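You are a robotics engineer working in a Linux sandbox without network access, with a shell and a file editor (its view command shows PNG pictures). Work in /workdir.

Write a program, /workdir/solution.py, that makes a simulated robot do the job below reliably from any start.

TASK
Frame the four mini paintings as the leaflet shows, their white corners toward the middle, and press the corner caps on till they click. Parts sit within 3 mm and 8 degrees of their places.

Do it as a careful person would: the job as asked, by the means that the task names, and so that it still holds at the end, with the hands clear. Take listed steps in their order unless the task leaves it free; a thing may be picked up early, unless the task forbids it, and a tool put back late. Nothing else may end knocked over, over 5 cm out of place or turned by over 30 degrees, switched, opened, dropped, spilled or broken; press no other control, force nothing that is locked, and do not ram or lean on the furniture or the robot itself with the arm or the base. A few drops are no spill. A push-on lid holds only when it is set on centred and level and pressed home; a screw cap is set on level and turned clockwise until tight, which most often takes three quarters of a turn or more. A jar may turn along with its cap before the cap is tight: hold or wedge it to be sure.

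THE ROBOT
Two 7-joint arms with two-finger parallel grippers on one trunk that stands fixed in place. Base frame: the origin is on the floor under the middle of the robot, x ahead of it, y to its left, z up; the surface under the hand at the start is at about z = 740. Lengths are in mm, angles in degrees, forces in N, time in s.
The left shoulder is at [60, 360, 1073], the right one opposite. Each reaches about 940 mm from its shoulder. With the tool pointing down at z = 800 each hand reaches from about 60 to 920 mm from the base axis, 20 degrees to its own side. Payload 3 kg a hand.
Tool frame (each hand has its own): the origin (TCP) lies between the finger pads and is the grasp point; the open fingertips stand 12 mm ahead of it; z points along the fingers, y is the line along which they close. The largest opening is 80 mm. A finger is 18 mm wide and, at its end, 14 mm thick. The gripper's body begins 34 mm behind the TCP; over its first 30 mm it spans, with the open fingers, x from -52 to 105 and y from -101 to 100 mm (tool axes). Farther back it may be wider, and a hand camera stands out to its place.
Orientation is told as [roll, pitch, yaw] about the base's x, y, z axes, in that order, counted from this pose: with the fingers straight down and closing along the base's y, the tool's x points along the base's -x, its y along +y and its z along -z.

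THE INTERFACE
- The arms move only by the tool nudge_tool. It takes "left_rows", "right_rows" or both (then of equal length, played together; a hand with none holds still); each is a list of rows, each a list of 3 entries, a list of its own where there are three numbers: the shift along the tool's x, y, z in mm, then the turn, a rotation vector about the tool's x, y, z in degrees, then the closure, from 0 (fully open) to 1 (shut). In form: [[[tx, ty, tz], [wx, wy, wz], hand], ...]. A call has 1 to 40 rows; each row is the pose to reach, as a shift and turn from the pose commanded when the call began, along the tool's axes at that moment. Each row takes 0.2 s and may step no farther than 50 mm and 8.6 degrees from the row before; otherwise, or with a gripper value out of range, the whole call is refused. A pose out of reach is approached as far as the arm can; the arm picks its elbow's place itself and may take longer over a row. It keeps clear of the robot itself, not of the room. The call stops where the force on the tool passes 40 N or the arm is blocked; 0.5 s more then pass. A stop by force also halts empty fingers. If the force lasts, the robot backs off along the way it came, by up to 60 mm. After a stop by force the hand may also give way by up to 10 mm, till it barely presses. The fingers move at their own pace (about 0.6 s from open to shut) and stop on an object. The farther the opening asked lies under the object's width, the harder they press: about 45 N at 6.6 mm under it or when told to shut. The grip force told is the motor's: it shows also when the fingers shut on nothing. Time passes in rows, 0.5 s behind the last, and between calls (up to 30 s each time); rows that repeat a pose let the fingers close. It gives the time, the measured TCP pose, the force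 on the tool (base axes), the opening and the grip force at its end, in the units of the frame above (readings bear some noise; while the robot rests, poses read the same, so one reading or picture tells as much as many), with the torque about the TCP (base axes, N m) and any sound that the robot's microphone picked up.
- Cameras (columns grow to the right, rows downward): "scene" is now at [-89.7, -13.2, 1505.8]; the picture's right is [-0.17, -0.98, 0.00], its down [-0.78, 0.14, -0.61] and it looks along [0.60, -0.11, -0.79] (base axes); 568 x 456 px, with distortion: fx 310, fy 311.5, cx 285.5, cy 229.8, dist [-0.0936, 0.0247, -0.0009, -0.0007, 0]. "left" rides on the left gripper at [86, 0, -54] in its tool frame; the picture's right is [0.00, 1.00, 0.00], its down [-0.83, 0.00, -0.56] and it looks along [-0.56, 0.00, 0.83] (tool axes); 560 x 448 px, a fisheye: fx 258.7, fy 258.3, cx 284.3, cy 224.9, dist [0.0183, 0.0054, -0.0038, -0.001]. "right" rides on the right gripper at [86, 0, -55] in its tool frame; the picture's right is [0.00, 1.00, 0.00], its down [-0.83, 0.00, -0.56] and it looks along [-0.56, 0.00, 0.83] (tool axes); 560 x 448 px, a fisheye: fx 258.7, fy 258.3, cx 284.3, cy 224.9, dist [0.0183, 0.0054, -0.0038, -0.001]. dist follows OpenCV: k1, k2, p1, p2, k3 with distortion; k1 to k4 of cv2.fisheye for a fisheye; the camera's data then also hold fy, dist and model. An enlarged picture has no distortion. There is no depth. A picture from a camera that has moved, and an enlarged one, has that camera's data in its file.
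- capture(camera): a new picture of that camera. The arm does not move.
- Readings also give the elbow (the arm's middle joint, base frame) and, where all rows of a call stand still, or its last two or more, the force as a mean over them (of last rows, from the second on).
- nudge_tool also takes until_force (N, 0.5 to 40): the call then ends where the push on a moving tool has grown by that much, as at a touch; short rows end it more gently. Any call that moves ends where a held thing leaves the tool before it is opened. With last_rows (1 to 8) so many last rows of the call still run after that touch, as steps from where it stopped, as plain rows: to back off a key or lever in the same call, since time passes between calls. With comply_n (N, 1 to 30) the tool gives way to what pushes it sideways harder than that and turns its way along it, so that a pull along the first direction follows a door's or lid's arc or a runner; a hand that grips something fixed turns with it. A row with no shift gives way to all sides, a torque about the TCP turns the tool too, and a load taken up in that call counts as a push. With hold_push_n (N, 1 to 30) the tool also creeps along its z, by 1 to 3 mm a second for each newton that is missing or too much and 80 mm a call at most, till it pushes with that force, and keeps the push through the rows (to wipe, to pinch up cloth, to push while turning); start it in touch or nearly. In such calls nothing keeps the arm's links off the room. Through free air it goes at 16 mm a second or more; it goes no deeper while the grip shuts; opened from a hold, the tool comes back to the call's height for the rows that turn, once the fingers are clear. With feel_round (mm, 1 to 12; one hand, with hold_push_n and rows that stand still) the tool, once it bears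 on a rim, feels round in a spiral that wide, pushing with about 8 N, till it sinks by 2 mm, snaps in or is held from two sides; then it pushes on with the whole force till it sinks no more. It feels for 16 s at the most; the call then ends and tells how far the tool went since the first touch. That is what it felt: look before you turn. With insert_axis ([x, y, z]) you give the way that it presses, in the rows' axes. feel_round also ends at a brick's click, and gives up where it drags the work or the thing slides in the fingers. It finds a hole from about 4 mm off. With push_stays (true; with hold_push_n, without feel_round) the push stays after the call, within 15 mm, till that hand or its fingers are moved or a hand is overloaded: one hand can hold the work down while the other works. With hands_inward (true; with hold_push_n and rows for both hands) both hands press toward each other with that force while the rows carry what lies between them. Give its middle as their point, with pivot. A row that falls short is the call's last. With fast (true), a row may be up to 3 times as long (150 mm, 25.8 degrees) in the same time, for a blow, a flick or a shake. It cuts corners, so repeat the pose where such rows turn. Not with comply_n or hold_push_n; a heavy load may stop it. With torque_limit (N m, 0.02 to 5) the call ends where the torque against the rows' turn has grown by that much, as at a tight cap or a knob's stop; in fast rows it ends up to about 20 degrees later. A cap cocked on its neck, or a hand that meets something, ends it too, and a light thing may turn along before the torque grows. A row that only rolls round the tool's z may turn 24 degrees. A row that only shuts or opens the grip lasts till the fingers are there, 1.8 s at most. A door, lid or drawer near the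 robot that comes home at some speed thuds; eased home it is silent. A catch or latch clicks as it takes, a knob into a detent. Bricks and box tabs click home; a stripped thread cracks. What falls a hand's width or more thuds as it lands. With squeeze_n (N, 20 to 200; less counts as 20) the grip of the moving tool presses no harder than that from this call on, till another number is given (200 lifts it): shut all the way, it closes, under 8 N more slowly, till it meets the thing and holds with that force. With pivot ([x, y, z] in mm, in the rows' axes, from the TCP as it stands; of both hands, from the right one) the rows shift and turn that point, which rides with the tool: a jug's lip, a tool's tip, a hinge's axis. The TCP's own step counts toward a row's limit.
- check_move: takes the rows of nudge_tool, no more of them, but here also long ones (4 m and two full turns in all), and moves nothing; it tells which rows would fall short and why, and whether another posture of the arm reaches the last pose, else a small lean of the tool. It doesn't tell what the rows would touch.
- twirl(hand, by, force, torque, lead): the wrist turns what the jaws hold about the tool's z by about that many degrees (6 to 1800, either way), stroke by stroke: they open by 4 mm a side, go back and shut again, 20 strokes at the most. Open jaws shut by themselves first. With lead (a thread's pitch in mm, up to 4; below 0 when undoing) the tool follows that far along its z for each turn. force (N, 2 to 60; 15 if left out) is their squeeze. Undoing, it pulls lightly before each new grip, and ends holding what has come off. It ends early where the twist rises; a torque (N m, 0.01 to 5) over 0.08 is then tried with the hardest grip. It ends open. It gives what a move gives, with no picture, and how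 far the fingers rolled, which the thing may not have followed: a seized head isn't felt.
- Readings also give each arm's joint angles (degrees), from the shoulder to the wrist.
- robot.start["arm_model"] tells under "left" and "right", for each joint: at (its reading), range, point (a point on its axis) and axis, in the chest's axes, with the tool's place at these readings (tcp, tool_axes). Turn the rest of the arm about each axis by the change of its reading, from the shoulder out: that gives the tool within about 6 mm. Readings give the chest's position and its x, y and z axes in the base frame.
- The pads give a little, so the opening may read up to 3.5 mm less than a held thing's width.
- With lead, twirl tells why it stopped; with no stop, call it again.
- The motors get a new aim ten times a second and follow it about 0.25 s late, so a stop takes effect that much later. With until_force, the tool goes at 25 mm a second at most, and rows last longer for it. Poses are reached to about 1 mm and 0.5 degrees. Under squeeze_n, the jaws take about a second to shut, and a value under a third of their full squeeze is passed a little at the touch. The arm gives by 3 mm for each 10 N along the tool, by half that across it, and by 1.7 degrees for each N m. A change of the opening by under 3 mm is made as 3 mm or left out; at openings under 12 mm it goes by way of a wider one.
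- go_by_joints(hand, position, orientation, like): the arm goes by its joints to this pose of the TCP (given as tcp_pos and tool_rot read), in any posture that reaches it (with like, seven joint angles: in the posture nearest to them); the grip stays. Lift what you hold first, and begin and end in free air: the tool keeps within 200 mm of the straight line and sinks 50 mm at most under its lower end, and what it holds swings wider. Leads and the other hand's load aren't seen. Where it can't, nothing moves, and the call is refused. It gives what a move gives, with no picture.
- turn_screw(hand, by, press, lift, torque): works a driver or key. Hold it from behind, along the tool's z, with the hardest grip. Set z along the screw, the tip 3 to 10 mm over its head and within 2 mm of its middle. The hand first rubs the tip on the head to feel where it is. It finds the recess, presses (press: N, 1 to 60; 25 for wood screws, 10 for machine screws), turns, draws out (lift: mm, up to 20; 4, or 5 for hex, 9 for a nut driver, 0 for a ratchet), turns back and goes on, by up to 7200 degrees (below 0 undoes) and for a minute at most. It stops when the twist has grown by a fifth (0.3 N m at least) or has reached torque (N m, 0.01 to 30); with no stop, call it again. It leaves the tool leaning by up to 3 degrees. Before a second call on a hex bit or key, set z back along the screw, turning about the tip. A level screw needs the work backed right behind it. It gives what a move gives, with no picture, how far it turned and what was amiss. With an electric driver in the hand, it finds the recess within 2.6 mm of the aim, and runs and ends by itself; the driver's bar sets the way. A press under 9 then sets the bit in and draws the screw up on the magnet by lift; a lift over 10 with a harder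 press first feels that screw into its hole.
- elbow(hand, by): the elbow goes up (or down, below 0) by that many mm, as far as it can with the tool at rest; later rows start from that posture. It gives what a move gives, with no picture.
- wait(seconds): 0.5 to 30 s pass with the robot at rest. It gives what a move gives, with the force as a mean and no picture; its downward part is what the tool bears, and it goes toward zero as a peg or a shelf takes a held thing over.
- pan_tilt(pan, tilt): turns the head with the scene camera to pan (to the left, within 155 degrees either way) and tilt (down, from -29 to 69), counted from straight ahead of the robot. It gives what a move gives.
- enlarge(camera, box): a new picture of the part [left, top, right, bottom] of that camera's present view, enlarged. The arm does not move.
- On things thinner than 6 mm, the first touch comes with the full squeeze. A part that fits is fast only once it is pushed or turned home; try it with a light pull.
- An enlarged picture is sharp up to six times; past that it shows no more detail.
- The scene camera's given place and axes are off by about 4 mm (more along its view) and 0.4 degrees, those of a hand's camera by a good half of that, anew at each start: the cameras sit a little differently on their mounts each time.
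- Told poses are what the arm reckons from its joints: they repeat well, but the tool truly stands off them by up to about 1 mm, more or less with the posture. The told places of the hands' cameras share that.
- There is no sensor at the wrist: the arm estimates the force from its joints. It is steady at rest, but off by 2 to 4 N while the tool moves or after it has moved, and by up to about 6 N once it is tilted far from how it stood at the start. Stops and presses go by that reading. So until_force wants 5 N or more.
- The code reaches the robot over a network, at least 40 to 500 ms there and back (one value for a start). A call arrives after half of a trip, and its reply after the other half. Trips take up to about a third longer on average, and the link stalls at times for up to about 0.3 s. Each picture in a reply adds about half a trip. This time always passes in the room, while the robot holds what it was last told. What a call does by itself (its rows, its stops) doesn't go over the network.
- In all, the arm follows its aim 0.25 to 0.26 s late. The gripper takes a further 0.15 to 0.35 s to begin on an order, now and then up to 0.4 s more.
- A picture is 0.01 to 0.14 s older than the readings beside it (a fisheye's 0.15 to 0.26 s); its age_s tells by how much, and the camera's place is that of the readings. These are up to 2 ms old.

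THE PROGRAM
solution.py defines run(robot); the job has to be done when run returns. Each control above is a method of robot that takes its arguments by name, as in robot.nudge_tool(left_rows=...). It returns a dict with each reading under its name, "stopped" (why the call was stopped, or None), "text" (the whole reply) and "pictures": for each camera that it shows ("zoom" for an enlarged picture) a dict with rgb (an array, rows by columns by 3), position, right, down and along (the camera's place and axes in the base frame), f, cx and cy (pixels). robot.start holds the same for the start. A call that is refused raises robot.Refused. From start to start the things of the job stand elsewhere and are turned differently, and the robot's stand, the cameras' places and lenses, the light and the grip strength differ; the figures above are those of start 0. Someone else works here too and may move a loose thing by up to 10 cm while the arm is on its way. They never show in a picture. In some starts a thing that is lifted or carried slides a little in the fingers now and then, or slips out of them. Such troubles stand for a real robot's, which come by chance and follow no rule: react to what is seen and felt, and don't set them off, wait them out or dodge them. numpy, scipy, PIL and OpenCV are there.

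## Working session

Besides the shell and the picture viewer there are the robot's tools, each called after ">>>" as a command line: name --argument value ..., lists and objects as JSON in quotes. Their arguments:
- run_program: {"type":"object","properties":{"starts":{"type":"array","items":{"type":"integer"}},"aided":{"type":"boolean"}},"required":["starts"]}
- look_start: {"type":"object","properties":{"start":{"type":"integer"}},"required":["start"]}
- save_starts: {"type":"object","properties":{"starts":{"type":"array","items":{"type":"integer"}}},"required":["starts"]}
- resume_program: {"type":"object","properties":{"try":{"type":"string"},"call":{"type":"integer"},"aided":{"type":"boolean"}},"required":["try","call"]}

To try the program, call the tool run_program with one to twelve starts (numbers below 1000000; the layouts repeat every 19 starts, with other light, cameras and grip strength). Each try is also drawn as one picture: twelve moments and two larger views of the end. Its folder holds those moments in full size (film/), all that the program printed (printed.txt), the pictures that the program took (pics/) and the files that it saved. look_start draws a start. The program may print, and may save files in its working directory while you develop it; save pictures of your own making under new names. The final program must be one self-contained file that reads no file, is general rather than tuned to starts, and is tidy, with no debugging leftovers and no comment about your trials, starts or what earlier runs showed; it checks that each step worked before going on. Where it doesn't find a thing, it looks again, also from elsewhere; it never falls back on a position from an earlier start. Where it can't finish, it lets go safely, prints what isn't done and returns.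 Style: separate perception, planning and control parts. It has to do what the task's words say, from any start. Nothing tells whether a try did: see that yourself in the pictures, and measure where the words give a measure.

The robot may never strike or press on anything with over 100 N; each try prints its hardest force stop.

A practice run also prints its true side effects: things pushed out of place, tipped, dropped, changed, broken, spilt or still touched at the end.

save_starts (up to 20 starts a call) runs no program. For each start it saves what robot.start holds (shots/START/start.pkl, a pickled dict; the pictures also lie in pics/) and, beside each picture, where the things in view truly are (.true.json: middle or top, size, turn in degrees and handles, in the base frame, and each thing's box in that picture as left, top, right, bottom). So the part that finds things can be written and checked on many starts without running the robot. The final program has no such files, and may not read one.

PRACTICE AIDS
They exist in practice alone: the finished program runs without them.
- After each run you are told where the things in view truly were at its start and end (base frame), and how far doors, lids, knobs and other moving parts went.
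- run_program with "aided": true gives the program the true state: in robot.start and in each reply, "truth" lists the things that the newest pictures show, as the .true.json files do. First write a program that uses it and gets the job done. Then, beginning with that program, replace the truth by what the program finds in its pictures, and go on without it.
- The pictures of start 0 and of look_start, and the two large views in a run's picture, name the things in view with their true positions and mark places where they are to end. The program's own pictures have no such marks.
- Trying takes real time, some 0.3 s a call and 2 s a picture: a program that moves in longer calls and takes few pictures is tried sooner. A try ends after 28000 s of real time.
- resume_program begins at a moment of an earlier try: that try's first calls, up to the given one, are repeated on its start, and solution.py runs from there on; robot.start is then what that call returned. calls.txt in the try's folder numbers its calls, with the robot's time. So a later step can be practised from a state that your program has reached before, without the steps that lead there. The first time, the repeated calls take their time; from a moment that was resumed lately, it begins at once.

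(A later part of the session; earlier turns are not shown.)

```bash
cd /workdir; cat src/f_find.py
```

```text
# ======================================================================================
# Perception: finding the board, the leaflet and the parts
# ======================================================================================

TABLE_HEIGHT = 740.0
SEARCH_STEP = 4.0
OUTWARD = (-EX, EX, -EY, EY)
# The ranges of log(red / green) and log(green / blue), measured against the bare work board.
TINTS = {'teal': ((-9, -0.18), (-0.12, 0.25)), 'pink': ((0.33, 9), (-9, -0.2)), 'blue': ((-0.8, 0.02), (-9, -0.2)),
         'gold': ((0.08, 0.5), (0.62, 9)), 'dark wood': ((0.24, 0.46), (0.2, 0.7)),
         'pale wood': ((0.12, 0.32), (0.18, 0.6)), 'neutral': ((-0.1, 0.11), (-0.12, 0.16))}


def chroma(colours):
    logs = np.log(colours + 0.03)
    return logs[..., :2] - logs[..., 1:]


def likeness(colours, tint):
    """From 0 to 1, how much balanced colours look like the tint."""
    low, high = np.transpose(TINTS[tint])
    ratios = chroma(colours)
    return np.clip(0.5 + np.minimum(ratios - low, high - ratios).min(-1) / 0.05, 0, 1)


def board_grey(picture, board):
    """The colour of the bare work board in a picture."""
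    points = apply(board, grid(np.arange(-165, 140, 8), [*range(-350, -130, 8), *range(134, 351, 8)], [0]))
    colours = picture.sample(picture.project(points[picture.shows(points)])[0])
    middle = np.zeros(2)
    for radius in (0.3, 0.15, 0.08, 0.08):
        plain = np.linalg.norm(chroma(colours) - middle, axis=1) < radius
        middle = np.median(chroma(colours[plain]), axis=0)
    return np.median(colours[plain], axis=0)


def find_board_roughly(picture):
    """The likeliest pose of the board in an overview, as a cool slab with a dark panel, and its score."""
    step = 5.0
    xs, ys = np.arange(150, 1000, step), np.arange(-750, 750, step)
    logs = np.log(picture.colours(grid(xs, ys, [TABLE_HEIGHT + 20])) + 0.04).reshape(len(xs), len(ys), 3)
    warmth, light = logs[..., 0] - logs[..., 2], logs.mean(2)
    offsets = np.arange(-430, 431, step)

    def mean(image, mask):
        return cv2.filter2D(image.astype(np.float32), -1, (mask / mask.sum()).astype(np.float32))

    found = []
    for yaw in range(-60, 61, 4):
        x, y, _ = np.moveaxis((grid(offsets, offsets, [0]) @ rot(EZ * yaw)).reshape(len(offsets), -1, 3), -1, 0)
        off_panel = np.maximum(np.abs(x) - 94, np.abs(y) - 114)
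        off_board = np.maximum(np.abs(x - BOARD_SPAN[0].mean()) - 160, np.abs(y) - 360)
        dark = mean(light, (off_panel > 11) & (off_panel < 41)) - mean(light, off_panel < -4)
        cool = mean(warmth, (off_board > 5) & (off_board < 30)) - mean(warmth, (off_board < 0) & (off_panel > 11))
        score = np.maximum(dark, 0) * np.maximum(cool, 0)
        i, j = np.unravel_index(np.argmax(score), score.shape)
        found.append((pose(rot(EZ * yaw), (xs[i], ys[j], TABLE_HEIGHT + BOARD_THICKNESS)), score[i, j]))
    return max(found, key=lambda entry: entry[1])


def register(pictures, board, occluders):
    """The board's level pose near board. Each picture's camera is corrected so that it sees the board just there."""
    board = fit(BOARD, board, pictures, (15, 15, 1.5, 0.01, 0.01, 3), (25, 15, 8, 4, 2), occluders)
    for picture in pictures:
        seen = fit(BOARD, board, [picture], (2, 2, 2, 0.25, 0.25, 0.25), (4, 2.5, 1.5, 1), occluders)
        picture.correct(board @ inverse(seen))
    return board


def over_views(pictures, points, rate, occluders=Boxes(), floor=0.3):
    """For each row of points, the mean of rate(picture, rows) over those that the pictures show, near ones counting most."""
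    total, amount = np.zeros((2, len(points)))
    for picture in pictures:
        middles = points.mean(1)
        distance = np.linalg.norm(middles - picture.eye, axis=1)
        rows = np.nonzero((distance < 520) & picture.shows(middles, occluders))[0]
        for chunk in np.array_split(rows, len(rows) // 8000 + 1) if len(rows) else ():
            values, weights = rate(picture, chunk)
            weights = weights * picture.project(points[chunk])[1] * (350 / distance[chunk, None]) ** 3
            total[chunk] += (values * weights).mean(1)
            amount[chunk] += weights.mean(1)
    return total / np.maximum(amount, floor)


def tint_score(pictures, points, tint, occluders=Boxes()):
    """For each row of points, how much of it the pictures show in the tint."""
    return over_views(pictures, points, lambda picture, rows: (likeness(picture.colours(points[rows]), tint), 1.0),
                      occluders)


def edge_score(pictures, shape, frames, occluders):
    """For each pose of the shape, roughly how much of its outline the pictures show."""
    pick = np.linspace(0, len(shape.points) - 1, 64).astype(int)
    points = apply_each(frames, shape.points[pick])

    def rate(picture, rows):
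        rotations = frames[rows, :3, :3]
        way = unit(np.einsum('ni,nij->nj', picture.eye - frames[rows, :3, 3], rotations))
        facing = np.einsum('pkj,nj->npk', shape.normals[pick], way).max(2) > 0.1
        return picture.edges(points[rows], shape.tangents[pick] @ rotations.transpose(0, 2, 1)), facing

    return over_views(pictures, points, rate, occluders, floor=0.2)


def hole_score(pictures, shape, frames, occluders):
    """For each pose of the shape, how dark the pictures are where its holes should show."""
    points = apply_each(frames, shape.holes[:, :3])

    def rate(picture, rows):
        upward = np.sum(unit(picture.eye - frames[rows, :3, 3]) * frames[rows, :3, 2], axis=1)
        return picture.dark_spots(points[rows]), upward[:, None] * shape.holes[:, 3] > 0.25

    return over_views(pictures, points, rate, occluders, floor=0.1)


def find_leaflet(pictures, board):
    """The pose of the middle of the leaflet's lower edge, or None."""
    xs, ys = np.arange(150, 380, 4), np.arange(-600, 601, 4)
    points = apply(board, grid(xs, ys, [-BOARD_THICKNESS]))[:, None]
    paper = (tint_score(pictures, points, 'neutral') - tint_score(pictures, points, 'pale wood')).reshape(len(xs), -1)
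    along = np.linspace(-200, 200, 30)
    inside = np.vstack([grid([7], along, [0]), grid([12, 18, 24], [-202, -196, 196, 202], [0])])
    outside = np.vstack([grid([-7], along, [0]), grid([-2, 4, 10], [-232, -224, 224, 232], [0])])
    frames = poses(rot(np.arange(-24, 25, 2)[:, None] * EZ)[:, None],
                   grid(np.arange(156, 320, 4), np.arange(-320, 321, 8), [-BOARD_THICKNESS]))

    def mean(marks):
        cells = np.rint((apply_each(frames, marks)[..., :2] - (xs[0], ys[0])) / 4).astype(int)
        return paper[tuple(np.moveaxis(np.clip(cells, 0, np.array(paper.shape) - 1), -1, 0))].mean(1)

    scores = mean(inside) - mean(outside)
    if scores.max() < 0.6:
        return None
    screens = board_boxes().moved(board)
    return fit(leaflet_shape(), board @ frames[np.argmax(scores)], pictures, (3, 5, 4, 0.01, 0.05, 1.5), (6, 4, 3, 2), screens)


def off_board(spots):
    """How far spots in the board's frame lie outside each of its four edges."""
    return np.stack([BOARD_SPAN[0, 0] - spots[..., 0], spots[..., 0] - BOARD_SPAN[0, 1],
                     BOARD_SPAN[1, 0] - spots[..., 1], spots[..., 1] - BOARD_SPAN[1, 1]], axis=-1)


def off_board_direction(board, frame):
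    """The outward direction at the edge of the board that a pose is nearest to, or farthest beyond."""
    return board[:3, :3] @ OUTWARD[np.argmax(off_board(apply(inverse(board), frame[:3, 3])))]


def resting_poses(kind, spots, step):
    """The poses, in the board's frame, in which a part can rest over the spots: flat, or leaning on the board's edge."""
    yaws = rot(np.arange(0, 180, 3 if kind.slender else 7.5)[:, None] * EZ)
    sides = [np.eye(3), rot(90 * EX), rot(-90 * EX), rot(180 * EX)][:4 if kind.slender else 2]
    outside = off_board(spots)
    floor = np.where(outside.max(1) > 0, -BOARD_THICKNESS, 0.0)
    found = [poses((yaws @ side)[:, None], np.column_stack([spots[:, :2], floor + np.abs(side[2]) @ kind.half]))
             for side in sides]
    for edge, outward in enumerate(OUTWARD):
        near = spots[(outside.argmax(1) == edge) & (outside[:, edge] > -step)]
        overhang = off_board(near)[:, edge]
        reach = np.abs(outward @ yaws)[:, :2] @ kind.half[:2]
        slope = np.arange(BOARD_THICKNESS + 3, 2 * kind.half[0], 4.0)
        lean = np.arcsin(BOARD_THICKNESS / slope)
        needed = (slope - reach[:, None]) * np.cos(lean) + kind.half[2] * np.sin(lean)
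        i, j, k = np.nonzero((np.abs(overhang[:, None, None] - needed) < step / 2) & (slope < 2 * reach[:, None] + 4))
        if len(i):
            middles = near[i] + (needed[j, k] - overhang[i])[:, None] * outward
            middles[:, 2] = reach[j] * np.sin(lean[k]) + kind.half[2] * np.cos(lean[k]) - BOARD_THICKNESS
            found.append(poses(rot(np.degrees(lean[k])[:, None] * np.cross(EZ, outward)) @ yaws[j], middles))
    return np.concatenate(found)


def lies_flat(frame):
    return np.abs(frame[2, :3]).max() > np.cos(np.radians(2.5))


def at_rest(kind, frame, board):
    """The pose in which a part comes to rest on the board when it is let go at frame."""
    side = np.argmax(np.abs(frame[2, :3]))
    rotation = swing(frame[:3, side] * np.sign(frame[2, side]), EZ) @ frame[:3, :3]
    return pose(rotation, (*frame[:2, 3], board[2, 3] + kind.half[side]))


def nearest_views(pictures, point):
    shown = [picture for picture in pictures if picture.shows(point[None])[0]]
    return sorted(shown, key=lambda picture: np.linalg.norm(picture.eye - point))[:3]


def inner_points(kind):
    """Points well inside a part."""
    if kind.slender:
        return grid(np.linspace(-0.78, 0.78, 9), [0], [0]) * kind.half
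    return grid([-0.7, 0, 0.7], [-0.55, 0.55], [0]) * kind.half


def judge(kind, frame, pictures, occluders):
    """A part at frame, scored by how well its edges, colour, holes and ends show in the pictures."""
    def tinted(points, *others):
        return tint_score(pictures, apply(frame, points)[:, None], kind.tint, sum(others, occluders))

    score = support(kind.shape, frame, pictures, occluders)[0] * tinted(inner_points(kind)).mean() ** 0.5
    if len(kind.shape.holes):
        score *= 0.6 + 0.4 * hole_score(pictures, kind.shape, frame[None], occluders)[0]
    if kind.slender:
        ends = grid([-1, 1], [0], [0]) * kind.half + kind.solids.frames[0, :3, 3]
        score *= (0.6 + 0.4 * tinted(ends * (0.95, 1, 1)).min()) * (1.0 if tilt(frame) < 120 else 0.75)
        score *= 1.0 - 0.4 * tinted(ends * (1.1, 1, 1), kind.solids.moved(frame).grown(2)).max()
    return Part(kind, frame, score)


def refine(kind, frame, pictures, occluders, reaches=(4, 2.5, 1.5, 1)):
    """The part near frame that fits the pictures best."""
    spread = (4, 4, 0.7, 0.3, 0.3, 6) if lies_flat(frame) else (4, 4, 3, 5, 5, 6)
    return judge(kind, fit(kind.shape, frame, pictures, spread, reaches, occluders), pictures, occluders)


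def search(kind, pictures, board, spots, occluders, tries):
    """Likely parts of a kind over the spots (in the board's frame)."""
    spots = spots + EZ * np.where(off_board(spots).max(1) > 0, -3.0, 9.0)[:, None]
    spots = spots[tint_score(pictures, apply(board, spots)[:, None], kind.tint, occluders) > 0.45]
    frames = board @ resting_poses(kind, spots, SEARCH_STEP)
    if kind is SPACER:
        frames = frames[hole_score(pictures, kind.shape, frames, occluders) > 0.25]
    points = inner_points(kind)
    frames = frames[tint_score(pictures, apply_each(frames, points[[0, -1]]), kind.tint) > 0.35]
    colour = tint_score(pictures, apply_each(frames, points), kind.tint, occluders)
    best = np.argsort(-colour)[:min(40000, np.sum(colour > 0.5))]
    frames = frames[best]
    scores = colour[best] * edge_score(pictures, kind.shape, frames, occluders) * (1 - tilt(frames) / 900)
    ends = apply_each(frames, grid([-1, 1], [0], [0]) * kind.half)
    found = []
    while len(found) < tries and scores.max(initial=0) > 0.15:
        best = np.argmax(scores)
        found.append(refine(kind, frames[best], nearest_views(pictures, frames[best, :3, 3]), occluders))
        moved = np.minimum(*[np.linalg.norm(ends - pair, axis=2).max(1) for pair in (ends[best], ends[best, ::-1])])
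        alike = frames[:, :3, 2] @ frames[best, :3, 2] > 0.95
        scores = scores * np.where(moved < 0.7 * kind.half[0], np.where(alike & (moved < 9), 0.0, 0.85), 1.0)
    return found


def search_caps(pictures, board, spots, occluders):
    """Small golden blobs over the spots, as upright caps."""
    spots = spots + EZ * (CAP.half[2] - BOARD_THICKNESS * (off_board(spots).max(1) > 0))[:, None]
    ring = rot(np.arange(0, 360, 45)[:, None] * EZ) @ EX
    frames = board @ poses(np.eye(3), spots)
    inside = tint_score(pictures, apply_each(frames, 4.5 * ring), 'gold', occluders)
    frames, inside = frames[inside > 0.25], inside[inside > 0.25]
    scores = inside - 1.5 * tint_score(pictures, apply_each(frames, 17 * ring), 'gold', occluders)
    found = []
    while scores.max(initial=0) > 0.15:
        best = np.argmax(scores)
        distance = np.linalg.norm(frames[:, :2, 3] - frames[best, :2, 3], axis=1)
        weights = np.maximum(scores - 0.6 * scores[best], 0) * (distance < 9)
        frame = frames[best].copy()
        frame[:2, 3] = weights @ frames[:, :2, 3] / weights.sum()
        found.append(Part(CAP, frame, 0.5 * scores[best]))
        scores[distance < 14] = 0
    return found


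def whiteness(kind, frame, pictures, occluders):
    """How white a painting's white corner shows if it is at frame; a third where no picture shows that face."""
    points = apply(frame, kind.white_corner * np.array([[1, 1, 1], [0.88, 1, 1], [1, 0.82, 1], [1.08, 1.1, 1]]))
    facing = [picture for picture in pictures if unit(picture.eye - points[0]) @ frame[:3, 2] > 0.2]

    def rate(picture, rows):
        colours = picture.colours(points[rows, None])
        return likeness(colours, 'neutral') * np.clip((colours.mean(-1) - 0.8) / 0.5, 0, 1), 1.0

    shown = any(picture.shows(points, occluders).any() for picture in facing)
    return over_views(facing, points[:, None], rate, occluders).mean() if shown else 0.3


def oriented(part, pictures, board, occluders, before=None):
    """The part with its top side settled, which its outline leaves open.

    A painting tells it by its white corner. A spacer is taken to have kept its top side if it was seen before,
    and else to have it up or, having tipped off the board, away from the board.
    """
    frames = [part.frame @ turn(axis, 180) for axis in (np.zeros(3), EX, EY, EZ)]
    if part.kind.white_corner:
        part.frame = max(frames, key=lambda frame: whiteness(part.kind, frame, pictures, occluders))
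    elif part.kind is SPACER:
        top = EZ + 0.3 * off_board_direction(board, part.frame) + (0 if before is None else 0.8 * before[:3, 2])
        part.frame = max(frames[:2], key=lambda frame: frame[:3, 2] @ top)
    return part


def find_parts(pictures, scene, spots):
    """The best of the parts that the scene lacks which the pictures show over the spots."""
    board, wanted, found = scene.board, scene.missing(), []
    for group in (PAINTINGS, [LONG_RAIL, SHORT_RAIL], [SPACER], [CAP]):
        occluders, candidates = scene.screens() + solids_of(found), []
        for kind in group:
            if kind in wanted:
                candidates += (search_caps(pictures, board, spots, occluders) if kind is CAP else
                               search(kind, pictures, board, spots, occluders, 5 + 5 * wanted.count(kind)))
        for part in sorted(candidates, key=lambda part: -part.score * scene.trust(part)):
            needed = sum(other.kind is part.kind for other in found) < wanted.count(part.kind)
            if needed and part.score > 0.15 and not part.solids.grown(-3).touching(solids_of(scene.parts + found)).any():
                found.append(oriented(part, pictures, board, occluders))
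    return found


# ======================================================================================
# Perception: close looks at a single part
# ======================================================================================

CLEAR_SCORE = 0.4


def close_score(kind, frame, pictures, occluders):
    """From 0 to 1, how well close pictures bear out a part at frame."""
    colour = tint_score(pictures, apply(frame, inner_points(kind))[:, None], kind.tint).mean()
    score = support(kind.shape, frame, pictures, occluders)[0] * min(1.0, 0.3 + 1.5 * colour)
    return score * cap_end_score(frame, pictures, occluders) if kind is CAP else score


def cap_end_score(frame, pictures, occluders):
    """How well it agrees with the pictures that a cap at frame has its dark hole in its base and none in its top."""
    ring = rot(np.outer(np.arange(0, 360, 30), EZ)) @ EX
    scores = [1.0]
    for picture, end in itertools.product(pictures, (-1, 1)):
        middle = apply(frame, end * CAP.half[2] * EZ)
        if end * unit(picture.eye - middle) @ frame[:3, 2] > 0.25 and picture.shows(middle[None], occluders)[0]:
            inner, outer = (np.median(picture.colours(middle + radius * ring @ frame[:3, :3].T).mean(1))
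                            for radius in (1.8, 4.8))
            hollow = np.clip(np.log((outer + 0.02) / (inner + 0.02)) / 0.5 - 0.3, 0, 1)
            scores.append(1 - 0.3 * (hollow if end > 0 else 1 - hollow))
    return min(scores)


def guesses(part, pictures, board, occluders):
    """Poses to start from in a close look at a part: it may lie on another side than it seemed from afar."""
    if part.kind is CAP:
        spots = apply(inverse(board), part.frame[:3, 3]) * (1, 1, 0) + grid(*[np.arange(-16, 17, 2)] * 2, [0])
        blobs = [blob.frame for blob in search_caps(pictures[-1:], board, spots, occluders)[:2]]
        sides = [np.eye(4), turn(EX, 180)] + [shift(z=0.75) @ turn(EZ, yaw) @ turn(EY, 90) for yaw in range(0, 360, 20)]
        return [part.frame] + [blob @ side for blob in blobs for side in sides]
    if part.kind.slender:
        frames = [part.frame @ turn(EX, angle) for angle in range(0, 360, 90)]
        heights = [part.kind.half[1 + np.argmax(np.abs(frame[2, 1:3]))] for frame in frames]
        return [raised(frame, height - heights[0]) for frame, height in zip(frames, heights)]
    return [part.frame] + [shift(*step) @ part.frame for step in 6 * np.array([EX, -EX, EY, -EY])]


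def examine(part, pictures, board, occluders):
    """A loose part as close pictures show it, scored by the last of them."""
    def settled(frame, reaches):
        spread = (3, 3, 1.5, 0.3, 0.3, 8) if lies_flat(frame) else (3, 3, 3, 5, 5, 6)
        frame = fit(part.kind.shape, frame, pictures, spread, reaches, occluders)
        return Part(part.kind, frame, close_score(part.kind, frame, pictures, occluders))

    found = sorted((settled(frame, (4, 2, 1)) for frame in guesses(part, pictures, board, occluders)),
                   key=lambda guess: -guess.score)
    best = max((settled(guess.frame, (1.5, 0.8, 0.5)) for guess in found[:3]), key=lambda guess: guess.score)
    best.score = close_score(part.kind, best.frame, pictures[-1:], occluders)
    return oriented(best, pictures, board, occluders, part.frame)


def measure_grip(kind, tool, grip, pictures):
    """The tool's pose in the frame of the part between its jaws, which may have slid, and how clearly that shows."""
    def settled(frame, spread, reaches):
        frame = fit(kind.shape, frame, pictures, spread, reaches, basis=tool[:3, :3])
        return frame, support(kind.shape, frame, pictures)[0]

    held = inverse(grip)
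    found = [settled(tool @ held, (2, 0.3, 1, 0.6, 1.5, 0.6), (3, 2, 1, 0.6))]
    if found[0][1] < 0.5:
        for along, down, angle in grid([-8, 0, 8], [-5, 0, 5], [-12, 0, 12]):
            slid = tool @ shift(along, 0, down) @ turn(EY, angle) @ held
            found.append(settled(slid, (4, 0.3, 3, 0.6, 6, 0.6), (5, 3, 1.5, 0.6)))
    frame, score = max(found, key=lambda entry: entry[1] + 0.05 * (entry is found[0]))
    return inverse(frame) @ tool, score


def find_post(tip, pictures, occluders):
    """The pose of a post's top near tip, and how clearly it shows."""
    frames = [fit(POST_TIP, shift(*step) @ tip, pictures, (1, 1, 0.1, 0.01, 0.01, 0.01), (0.9, 0.5, 0.3), occluders)
              for step in grid([-1.2, 0, 1.2], [-1.2, 0, 1.2], [0])]
    return max(((frame, support(POST_TIP, frame, pictures, occluders)[0]) for frame in frames), key=lambda pair: pair[1])


def find_seated(kind, target, pictures, occluders):
    """The part that should sit at target, as the pictures show it."""
    sideways = 0.5 if kind is CAP else 1.5
    frames = [fit(kind.shape, raised(target, height), pictures, (sideways, sideways, 3, 3, 3, 2), (3, 2, 1, 0.6), occluders)
              for height in (0, 4, 9)]
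    found = [Part(kind, frame, support(kind.shape, frame, pictures, occluders)[0]) for frame in frames]
    return max(found, key=lambda part: part.score + 0.05 * (part is found[0]))


class Scene:
    """What is known of the table: the board, the leaflet (in the board's frame) and the parts."""

    SIDES = Boxes.spanning((-900, 900, -900, 900, -60, -BOARD_THICKNESS), (-400, 600, -900, -650, -60, 900),
                           (-220, 600, 545, 900, -60, 45))

    def __init__(self, board):
        self.board = board
        self.leaflet = Boxes.spanning((160, 400, -450, 450, -20, 270))
        self.parts, self.refuted = [], []

    def move_board(self, board):
        """Take the board to be at another pose, and all that lies about along with it."""
        for part in self.parts:
            if not part.held:
                part.frame = board @ inverse(self.board) @ part.frame
        self.board = board

    def lying(self, without=None):
        return solids_of([part for part in self.parts if part is not without and not part.held])

    def obstacles(self, without=None):
        return (board_boxes() + self.SIDES + self.leaflet.grown(1)).moved(self.board) + self.lying(without)

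    def screens(self, without=None):
        """What may hide a part from a camera."""
        return ((board_boxes(3.0) + self.leaflet).moved(self.board) + self.lying(without)).grown(-0.3)

    def overhang(self, part):
        """How far a part's middle lies outside the board."""
        return off_board(apply(inverse(self.board), part.frame[:3, 3])).max()

    def free_places(self, kind):
        return [place for place in kind.places if not any(part.place is place for part in self.parts)]

    def loose(self, kinds):
        return [part for part in self.parts if part.kind in kinds and part.place is None]

    def step(self):
        """The kinds of part that the leaflet asks for next; none when the frame is done."""
        return next((kinds for kinds in STEPS if any(self.free_places(kind) for kind in kinds)), [])

    def due(self):
        """The loose parts to deal with now. Caps behind the board come first, as the frame would shut them in."""
        behind = [part for part in self.loose([CAP])
                  if off_board(apply(inverse(self.board), part.frame[:3, 3]))[1] > 0 and part.setbacks < 5]
        return behind or self.loose(self.step())

    def missing(self):
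        """One entry for each part that is not known to be anywhere."""
        return [kind for kind in KINDS for _ in range(len(kind.places) - sum(part.kind is kind for part in self.parts))]

    def refute(self, part):
        self.parts.remove(part)
        self.refuted.append(part)

    def trust(self, part):
        """Lower for a find where a close look has shown that no such part is."""
        return 0.5 ** sum(other.kind is part.kind and apart(other.frame, part.frame)[0] < 12 for other in self.refuted)

    def spots(self, near=None, radius=140.0):
        """Points of the board's plane, in its frame, where parts may lie: all, or those near a point of the room."""
        spots = grid(np.arange(-215, 260, SEARCH_STEP), np.arange(-520, 521, SEARCH_STEP), [0])
        spots = spots[(np.abs(spots[:, 0] - 4) > 112) | (np.abs(spots[:, 1]) > 126)]
        if near is None:
            return spots
        return spots[np.linalg.norm((apply(self.board, spots) - near)[:, :2], axis=1) < radius]
```

```bash
cd /workdir; cat src/c_robot.py dev/dbg.py dev/lib4.py; grep -n "^def \|^class \|    def " src/a_geometry.py src/d_picture.py | cut -d: -f3- 
```

```text
# ======================================================================================
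# The robot's own shape and kinematics
# ======================================================================================

TOOL_DOWN = np.diag([-1.0, 1.0, -1.0])


class Kinematics:
    """One arm's joints, from the model that the robot tells at the start."""

    def __init__(self, start, side):
        model = start['arm_model'][side]
        chest = pose(np.array(start['chest axes']).T, start['chest position'])
        self.home = np.array(model['at'])
        self.low, self.high = np.array(model['range']).T
        self.points = apply(chest, model['point'])
        self.axes = unit(np.array(model['axis']) @ chest[:3, :3].T)
        self.tool = chest @ pose(Rotation.from_matrix(np.array(model['tool_axes']).T).as_matrix(), model['tcp'])
        self.shoulder = self.points[1]

    def forward(self, joints):
        """For each row of joint angles: the tool's pose, and a point on each joint's axis with that axis."""
        count = len(joints)
        turns = rot(((joints - self.home)[:, :, None] * self.axes).reshape(-1, 3)).reshape(count, 7, 3, 3)
        frame = np.tile(np.eye(4), (count, 1, 1))
        step = frame.copy()
        points, lines = np.empty((2, count, 7, 3))
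        for k in range(7):
            points[:, k] = frame[:, :3, :3] @ self.points[k] + frame[:, :3, 3]
            lines[:, k] = frame[:, :3, :3] @ self.axes[k]
            step[:, :3, :3] = turns[:, k]
            step[:, :3, 3] = self.points[k] - turns[:, k] @ self.points[k]
            frame = frame @ step
        return frame @ self.tool, points, lines

    def solve(self, goals, margin=5.0):
        """Elbow-up joint angles for each goal, and whether they reach it."""
        goals = np.asarray(goals).reshape(-1, 4, 4)
        low, high = self.low + margin, self.high - margin
        low[3] += 25.0
        rest = np.array([0.0, 20.0, 0.0, 120.0, 0.0, 45.0, 0.0])
        joints = np.tile(rest, (len(goals), 1))
        way = goals[:, :3, 3] - 150 * goals[:, :3, 2] - self.shoulder
        joints[:, 0] = np.degrees(np.arctan2(way[:, 1], way[:, 0])) * self.axes[0, 2]
        tools, _, lines = self.forward(joints)
        local = tools[:, :3, :3].transpose(0, 2, 1) @ goals[:, :3, :3]
        twist = np.degrees(np.arctan2(local[:, 1, 0] - local[:, 0, 1], local[:, 0, 0] + local[:, 1, 1]))
        middle = (low[6] + high[6]) / 2
        joints[:, 6] = (twist * np.sum(lines[:, 6] * tools[:, :3, 2], 1) - middle + 180) % 360 - 180 + middle
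        ease = np.array([1.0, 1.0, 0.4, 1.0, 1.0, 1.0, 1.0])
        for _ in range(45):
            joints = np.clip(joints, low, high)
            tools, points, lines = self.forward(joints)
            error = np.hstack([(goals[:, :3, 3] - tools[:, :3, 3]) / 300,
                               np.radians(rotvec(goals[:, :3, :3] @ tools[:, :3, :3].transpose(0, 2, 1)))])
            if np.abs(error).max() < 2e-3:
                break
            rows = np.concatenate([np.cross(lines, tools[:, None, :3, 3] - points) / 300, lines], axis=2)
            free = np.tile(ease, (len(goals), 1))
            for _ in range(2):
                scaled = rows * free[:, :, None]
                normal = rows.transpose(0, 2, 1) @ scaled + 2e-3 * np.eye(6)
                step = np.degrees(scaled @ np.linalg.solve(normal, error[:, :, None]))[:, :, 0]
                free[((joints <= low) & (step < 0)) | ((joints >= high) & (step > 0))] = 0
            joints = joints + step * np.minimum(1, 15 / (np.abs(step).max(1, keepdims=True) + 1e-9))
        return np.clip(joints, low, high), (np.abs(error).max(1) < 4e-3) & (np.abs(joints[:, 2]) < 75)


def finger_boxes(gap, widest=None):
    """The fingers, in the tool's frame, over all openings from gap to widest."""
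    inner, outer = gap / 2, (gap if widest is None else widest) / 2
    steps = ((0.0, 13.5, -6.0, 12.0), (3.0, 20.0, -14.0, -6.0), (7.0, 27.0, -34.0, -14.0))
    return Boxes.spanning(*[(-9, 9, *sorted((side * (inner + near), side * (outer + far))), back, front)
                            for near, far, back, front in steps for side in (-1, 1)])


PALM = Boxes.spanning((-22, 22, -102, 102, -100, -34))
HAND = PALM + Boxes.spanning((-53, -22, -17, 17, -110, -58), (60, 106, -22, 22, -110, -42),
                             (-58, 58, -58, 58, -300, -112))


def arm_base_boxes(shoulder):
    return Boxes.spanning((-150, 85, -95, 95, -340, -110), (-130, 130, -130, 130, -110, 80)).moved(pose(None, shoulder))


import pickle,time,os,traceback
np.set_printoptions(suppress=True,linewidth=200,precision=1)
LOG=open('log.txt','w'); G=dict(clock=0,n=0,truth=[],job=None,k=0)
def log(*a):
    print(f"{G['clock']:6.1f} #{G['n']}",*a,file=LOG); LOG.flush()
class Proxy:
    def __init__(s,r): s._r=r; s.start=r.start; s.Refused=r.Refused
    def __getattr__(s,name):
        f=getattr(s._r,name)
        def g(**kw):
            G['n']+=1
            try: o=f(**kw)
            except s.Refused as e: log('REFUSED',name,e); raise
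            G['clock']=o.get('clock',G['clock']); G['last']=o
            if o.get('truth'): G['truth']=o['truth']['things'] if isinstance(o['truth'],dict) else o['truth']
            if name=='check_move' and 'every row is in reach' not in o['text']: log('   check:',o['text'][:300].replace('\n',' | '))
            if name in('elbow','go_by_joints','pan_tilt'): log('   ',name,kw)
            return o
        return g
_play=Hand.play
def play(self,path,**kw):
    r=_play(self,path,**kw); o=G['last']; k=self.side
    extra=[l for l in o['text'].split('\n') if not l.startswith(('left_','right_','chest','head pan','clock','left joints','right joints'))]
    log('     ',k[0],'n',len(path),'to',path[-1][:3,3],'err',(self.pose-path[-1])[:3,3],round(apart(self.pose,path[-1])[1],1),'F',o[k+'_contact_force'],'gap',self.gap,'q',self.joints.round().astype(int),{k:v for k,v in kw.items() if k!='insert_axis'} or '',(r or '').replace('the force on the tool changed by as much as was asked','TOUCH').split('; the commanded')[0],extra or '')
    return r
Hand.play=play
def draw(pic,items,gamma=0.7):
    im=(255*(pic.rgb[...,::-1]/255.)**gamma).astype(np.uint8).copy()
    for it in items:
        m=Match(it[0],it[1],pic,it[2] if len(it)>2 else Boxes(),1.0)
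        for uv,a in zip(m.pixels,m.agreement(it[1])):
            cv2.circle(im,tuple((uv*16).astype(int)),16,(0,255,0) if a>0.4 else (0,0,255),-1,cv2.LINE_AA,4)
    return im
def keep(name,pic,items=()):
    G['k']+=1; n=f"d{G['n']:04d}_{name}.jpg"; cv2.imwrite(n,draw(pic,items)); return n
def dump(name,obj):
    pickle.dump(obj,open(f"p{G['n']:04d}_{name}.pkl",'wb'))
def bare(p): return dict(frame=p.frame,rgb=p.rgb.astype(np.uint8),focal=p.focal,centre=p.centre,model=p.model,dist=p.dist,blinds=(p.blinds.frames,p.blinds.halves),grey=p.grey)
def bx(b): return (b.frames,b.halves)
def where(frame):
    b=inverse(G['job'].scene.board)@frame
    return f'{b[:3,3]} y{heading(frame):.0f} t{tilt(frame):.0f}'
def near_truth(frame):
    T=[t for t in G['truth'] if 'centre' in t]
    if not T: return ''
    t=min(T,key=lambda t:np.linalg.norm(frame[:3,3]-t['centre']))
    return f"| true {t['name']} d{frame[:3,3]-t['centre']} y{t.get('yaw')} t{t.get('tilt')}"
def wrap(owner,name,after=None,before=None):
    f=getattr(owner,name) if not isinstance(owner,dict) else owner[name]
    def g(*a,**k):
        if before: before(*a,**k)
        r=f(*a,**k)
        if after: after(r,*a,**k)
        return r
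    if isinstance(owner,dict): owner[name]=g
    else: setattr(owner,name,g)
def _sb(self,*a):
    Exception.__init__(self,*a); log('SETBACK',*a,[f.name for f in traceback.extract_stack()[-6:-1] if f.name!='g'])
Setback.__init__=_sb
def show_move(m):
    if m is None: return 'NONE'
    h=m.hold
    return f"{m.hand.side[0]} c{m.cost:.1f} p{pitch_of(h.tool):.0f} r{roll_of(h.tool):.0f} w{h.width:.0f}/{h.opening:.0f} g{h.grip[:3,3]} "+('drag' if m.dragged else 'fit' if m.place is not None else 'hand' if m.takeover is not None else 'down')+' '+where(m.target)
def state():
    j=G['job']; sc=j.scene
    return dict(board=sc.board,leaflet=bx(sc.leaflet),parts=[(p.kind.name,p.frame,p.score,p.place,p.held,p.detours,p.setbacks) for p in sc.parts],
        hands=[dict(pose=h.pose,aim=h.aim,joints=h.joints,gap=h.gap,opening=h.opening,parked=h.parked,mount=h.mount,grey=h.grey,failed=h.reach.failed,load=h.load and (sc.parts.index(h.load.part),h.load.grip,h.load.width,h.load.tries)) for h in j.hands])
M=globals()
wrap(Planner,'first_move',lambda r,s,p:(log('  first',show_move(r)),r is None and dump('noplan',state())))
wrap(Planner,'next_move',lambda r,s,h:log('  next',show_move(r)))
wrap(Job,'fetch',before=lambda s,p:(log('FETCH',p.kind.name,where(p.frame)),dump('state',state())))
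wrap(Job,'survey',lambda r,s,*a:[log('board',s.scene.board[:3,3],round(heading(s.scene.board),2),'mounts',[(inverse(h.told_mount)@h.mount)[:3,3] for h in s.hands])],before=lambda s,*a:log('SURVEY',a))
def _fp(r,pics,sc,spots):
    for p in r: log('  found',p.kind.name,f'{p.score:.2f}',where(p.frame),near_truth(p.frame))
    dump('find',([bare(p) for p in pics],state(),spots))
wrap(M,'find_parts',_fp)
def _ex(r,part,pics,board,occ):
    log('  examine',f'{r.score:.2f}',where(r.frame),'moved',(r.frame-part.frame)[:3,3],keep('ex',pics[-1],[(r.kind.shape,r.frame,occ)]),near_truth(r.frame))
    dump('ex',(part.kind.name,part.frame,[bare(p) for p in pics],board,bx(occ),G['truth']))
wrap(M,'examine',_ex)
def _mg(r,kind,tool,grip,pics):
    d=inverse(tool)@(tool@inverse(r[0])); d0=inverse(grip)
    log('  grip',f'{r[1]:.2f}','slid',(d-d0)[:3,3],rotvec(d@grip),near_truth(tool@inverse(r[0]))); G['held']=(kind.shape,tool@inverse(r[0])); G['pics']=pics
    dump('grip',(kind.name,tool,grip,[bare(p) for p in pics],G['job'].scene.board,G['truth']))
wrap(M,'measure_grip',_mg)
def _fpo(r,tip,pics,occ): log('  post',f'{r[1]:.2f}',(r[0]-tip)[:3,3]); G['post']=(POST_TIP,r[0],occ)
wrap(M,'find_post',_fpo)
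def _sp0(s,h,end): G['b0']=s.scene.board; G['post']=None
def _sp(r,s,h,end):
    b=r@inverse(end); occ=s.scene.lying()+h.load.part.solids
    log('  sight','board',(s.scene.board-G['b0'])[:3,3],'target',(r-G['b0']@end)[:3,3],f"sup {support(BOARD,b,G['pics'],occ)[0]:.2f}",keep('sight',G['pics'][-1],[G['held'],G['post'] or (BOARD,b,occ)]))
wrap(Job,'sight_place',_sp,_sp0)
def _fs(r,kind,target,pics,occ):
    log('  seated',f'{r.score:.2f}',(r.frame-target)[:3,3],rotvec(r.frame@inverse(target)),keep('seat',pics[0],[(kind.shape,r.frame,occ)]),near_truth(r.frame))
    dump('seat',(kind.name,target,[bare(p) for p in pics],bx(occ),G['truth']))
wrap(M,'find_seated',_fs)
wrap(Job,'sink',lambda r,s,h,t,*a:log('  sink',r,(h.pose-t)[:3,3]))
wrap(Job,'sink_rail',lambda r,s,h,t,*a:log('  sinkrail',r,(h.pose-t)[:3,3]))
wrap(Job,'drag',before=lambda *a:log('DRAG'))
wrap(Job,'confirm',lambda r,s,h,p,*a:log('PLACED',p.kind.name,where(p.frame)))
wrap(Job,'press_home',before=lambda *a:log('PRESS HOME'))
wrap(Job,'hand_over',before=lambda *a:log('HANDOVER'))
wrap(Job,'set_down',before=lambda *a:log('SETDOWN'))
wrap(Job,'search_near',before=lambda *a:log('SEARCH NEAR'))
def _b0(s,h,*a): G['b0']=G['job'].scene.board
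wrap(Job,'anchor',lambda r,s,p:log('  anchor',(s.scene.board-G['b0'])[:3,3]),_b0)
def run(robot):
    t0=time.process_time()
    job=G['job']=Job(Proxy(robot))
    try: job.do()
    except Exception:
        log('CRASH',traceback.format_exc()); print('CRASH',traceback.format_exc()[-600:])
    log('END cpu',round(time.process_time()-t0))
    txt=open('log.txt').read()
    print('placed',txt.count('PLACED'),'setbacks',txt.count('SETBACK'),'clock',G['clock'])
exec(open('/workdir/dev/lib3.py').read())
import glob
BY={k.name:k for k in KINDS}
def pic_of(d):
    p=Picture.__new__(Picture); p.__dict__.update(d); p.rgb=d['rgb'].astype(np.float32); p.size=np.array(p.rgb.shape[1::-1]); p.blinds=Boxes(*d['blinds']); p._blurred={}; return p
def ld(run,n,name): return pickle.load(open(glob.glob(f'/workdir/runs/{run}*/p{n:04d}_{name}.pkl')[0],'rb'))
def ortho(pic,frame,xs,ys,z,res=0.05):
    X,Y=np.meshgrid(np.arange(xs[0],xs[1],res),np.arange(ys[1],ys[0],-res))
    P=apply(frame,np.stack([X,Y,np.full_like(X,z)],-1)); uv=pic.project(P)[0].astype(np.float32)
    im=cv2.remap(pic.rgb,uv,None,cv2.INTER_CUBIC); im=(255*(np.clip(im,0,255)[...,::-1]/255.)**0.7).astype(np.uint8).copy()
    for x in range(int(xs[0])+1,int(xs[1])):
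        u=int((x-xs[0])/res); cv2.line(im,(u,0),(u,14 if x%5==0 else 6),(0,0,255))
        if x%5==0: cv2.putText(im,str(x),(u-10,28),0,0.4,(0,0,255))
    for y in range(int(ys[0])+1,int(ys[1])):
        v=int((ys[1]-y)/res); cv2.line(im,(0,v),(14 if y%5==0 else 6,v),(0,0,255))
        if y%5==0: cv2.putText(im,str(y),(16,v+4),0,0.4,(0,0,255))
    return im
def job_of(st,n=0):
    job=Job.__new__(Job); job.hands=[Hand(Fake(n),k) for k in ('left','right')]; sc=job.scene=Scene(st['board']); job.planner=Planner(sc,job.hands)
    sc.leaflet=Boxes(*st['leaflet'])
    for name,fr,score,place,held,det,sb in st['parts']:
        k=BY[name]; sc.parts.append(Part(k,fr,score,None if place is None else [p for p in k.places if np.allclose(p,place)][0],held,det,sb))
    for h,d in zip(job.hands,st['hands']):
        h.reach.failed=d.pop('failed'); l=d.pop('load'); h.__dict__.update(d)
        if l: h.load=Load(sc.parts[l[0]],*l[1:])
    return job
def pose(rotation=None, position=(0, 0, 0)):
def poses(rotations, positions):
def grid(*values):
def shift(x=0.0, y=0.0, z=0.0):
def rot(vector):
def rotvec(matrix):
def turn(axis, angle):
def inverse(frame):
def apply(frame, points):
def apply_each(frames, points):
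def unit(vectors):
def angle_between(a, b):
def apart(a, b):
def swing(a, b):
def axes(z, y):
def mixed(start, end, share):
def dense(path, pace):
def raised(frame, height):
def tilt(frame):
def heading(frame):
class Boxes:
    def __init__(self, frames=(), halves=()):
    def spanning(cls, *spans):
    def __len__(self):
    def __add__(self, other):
    def moved(self, frame):
    def grown(self, margin):
    def corners(self):
    def touching(self, other):
    def fit_at(self, frames, other):
    def hide(self, eye, points):
def told_frame(shot):
class Picture:
    def __init__(self, shot, frame=None, blinds=Boxes(), grey=(100.0, 100.0, 100.0)):
    def eye(self):
    def correct(self, change):
    def project(self, points):
    def shows(self, points, *occluders):
    def sample(self, pixels, blur=0.6):
    def colours(self, points, blur=0.6):
    def edge_strength(cls, slope, slant, colour):
    def edge_maps(self):
    def spot_map(self):
    def cells(self, pixels):
    def dark_spots(self, points):
    def edges(self, points, tangents):
class Shape:
    def __init__(self, solids=Boxes()):
    def add(self, points, tangents, first, second, weight):
    def line(self, start, end, first, second=None, step=3.0, weight=1.0):
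    def box(self, span, step=3.0, weight=1.0, skip=()):
    def circle(self, centre, radius, facing, rim=False, count=10, weight=1.0):
    def hole(self, centre, radius, facing):
    def lathe(self, x, y, radii, heights, slopes=0.0):
    def outline(self, eye):
class Match:
    def __init__(self, shape, frame, picture, occluders, reach):
    def _search(self, along, reach):
    def misses(self, frame):
    def agreement(self, frame):
def fit_terms(terms, spread, reaches):
        def misses(at):
def nudged(frame, values, basis=np.eye(3)):
def fit(shape, frame, pictures, spread, reaches, occluders=Boxes(), basis=np.eye(3)):
def support(shape, frame, pictures, occluders=Boxes()):
```

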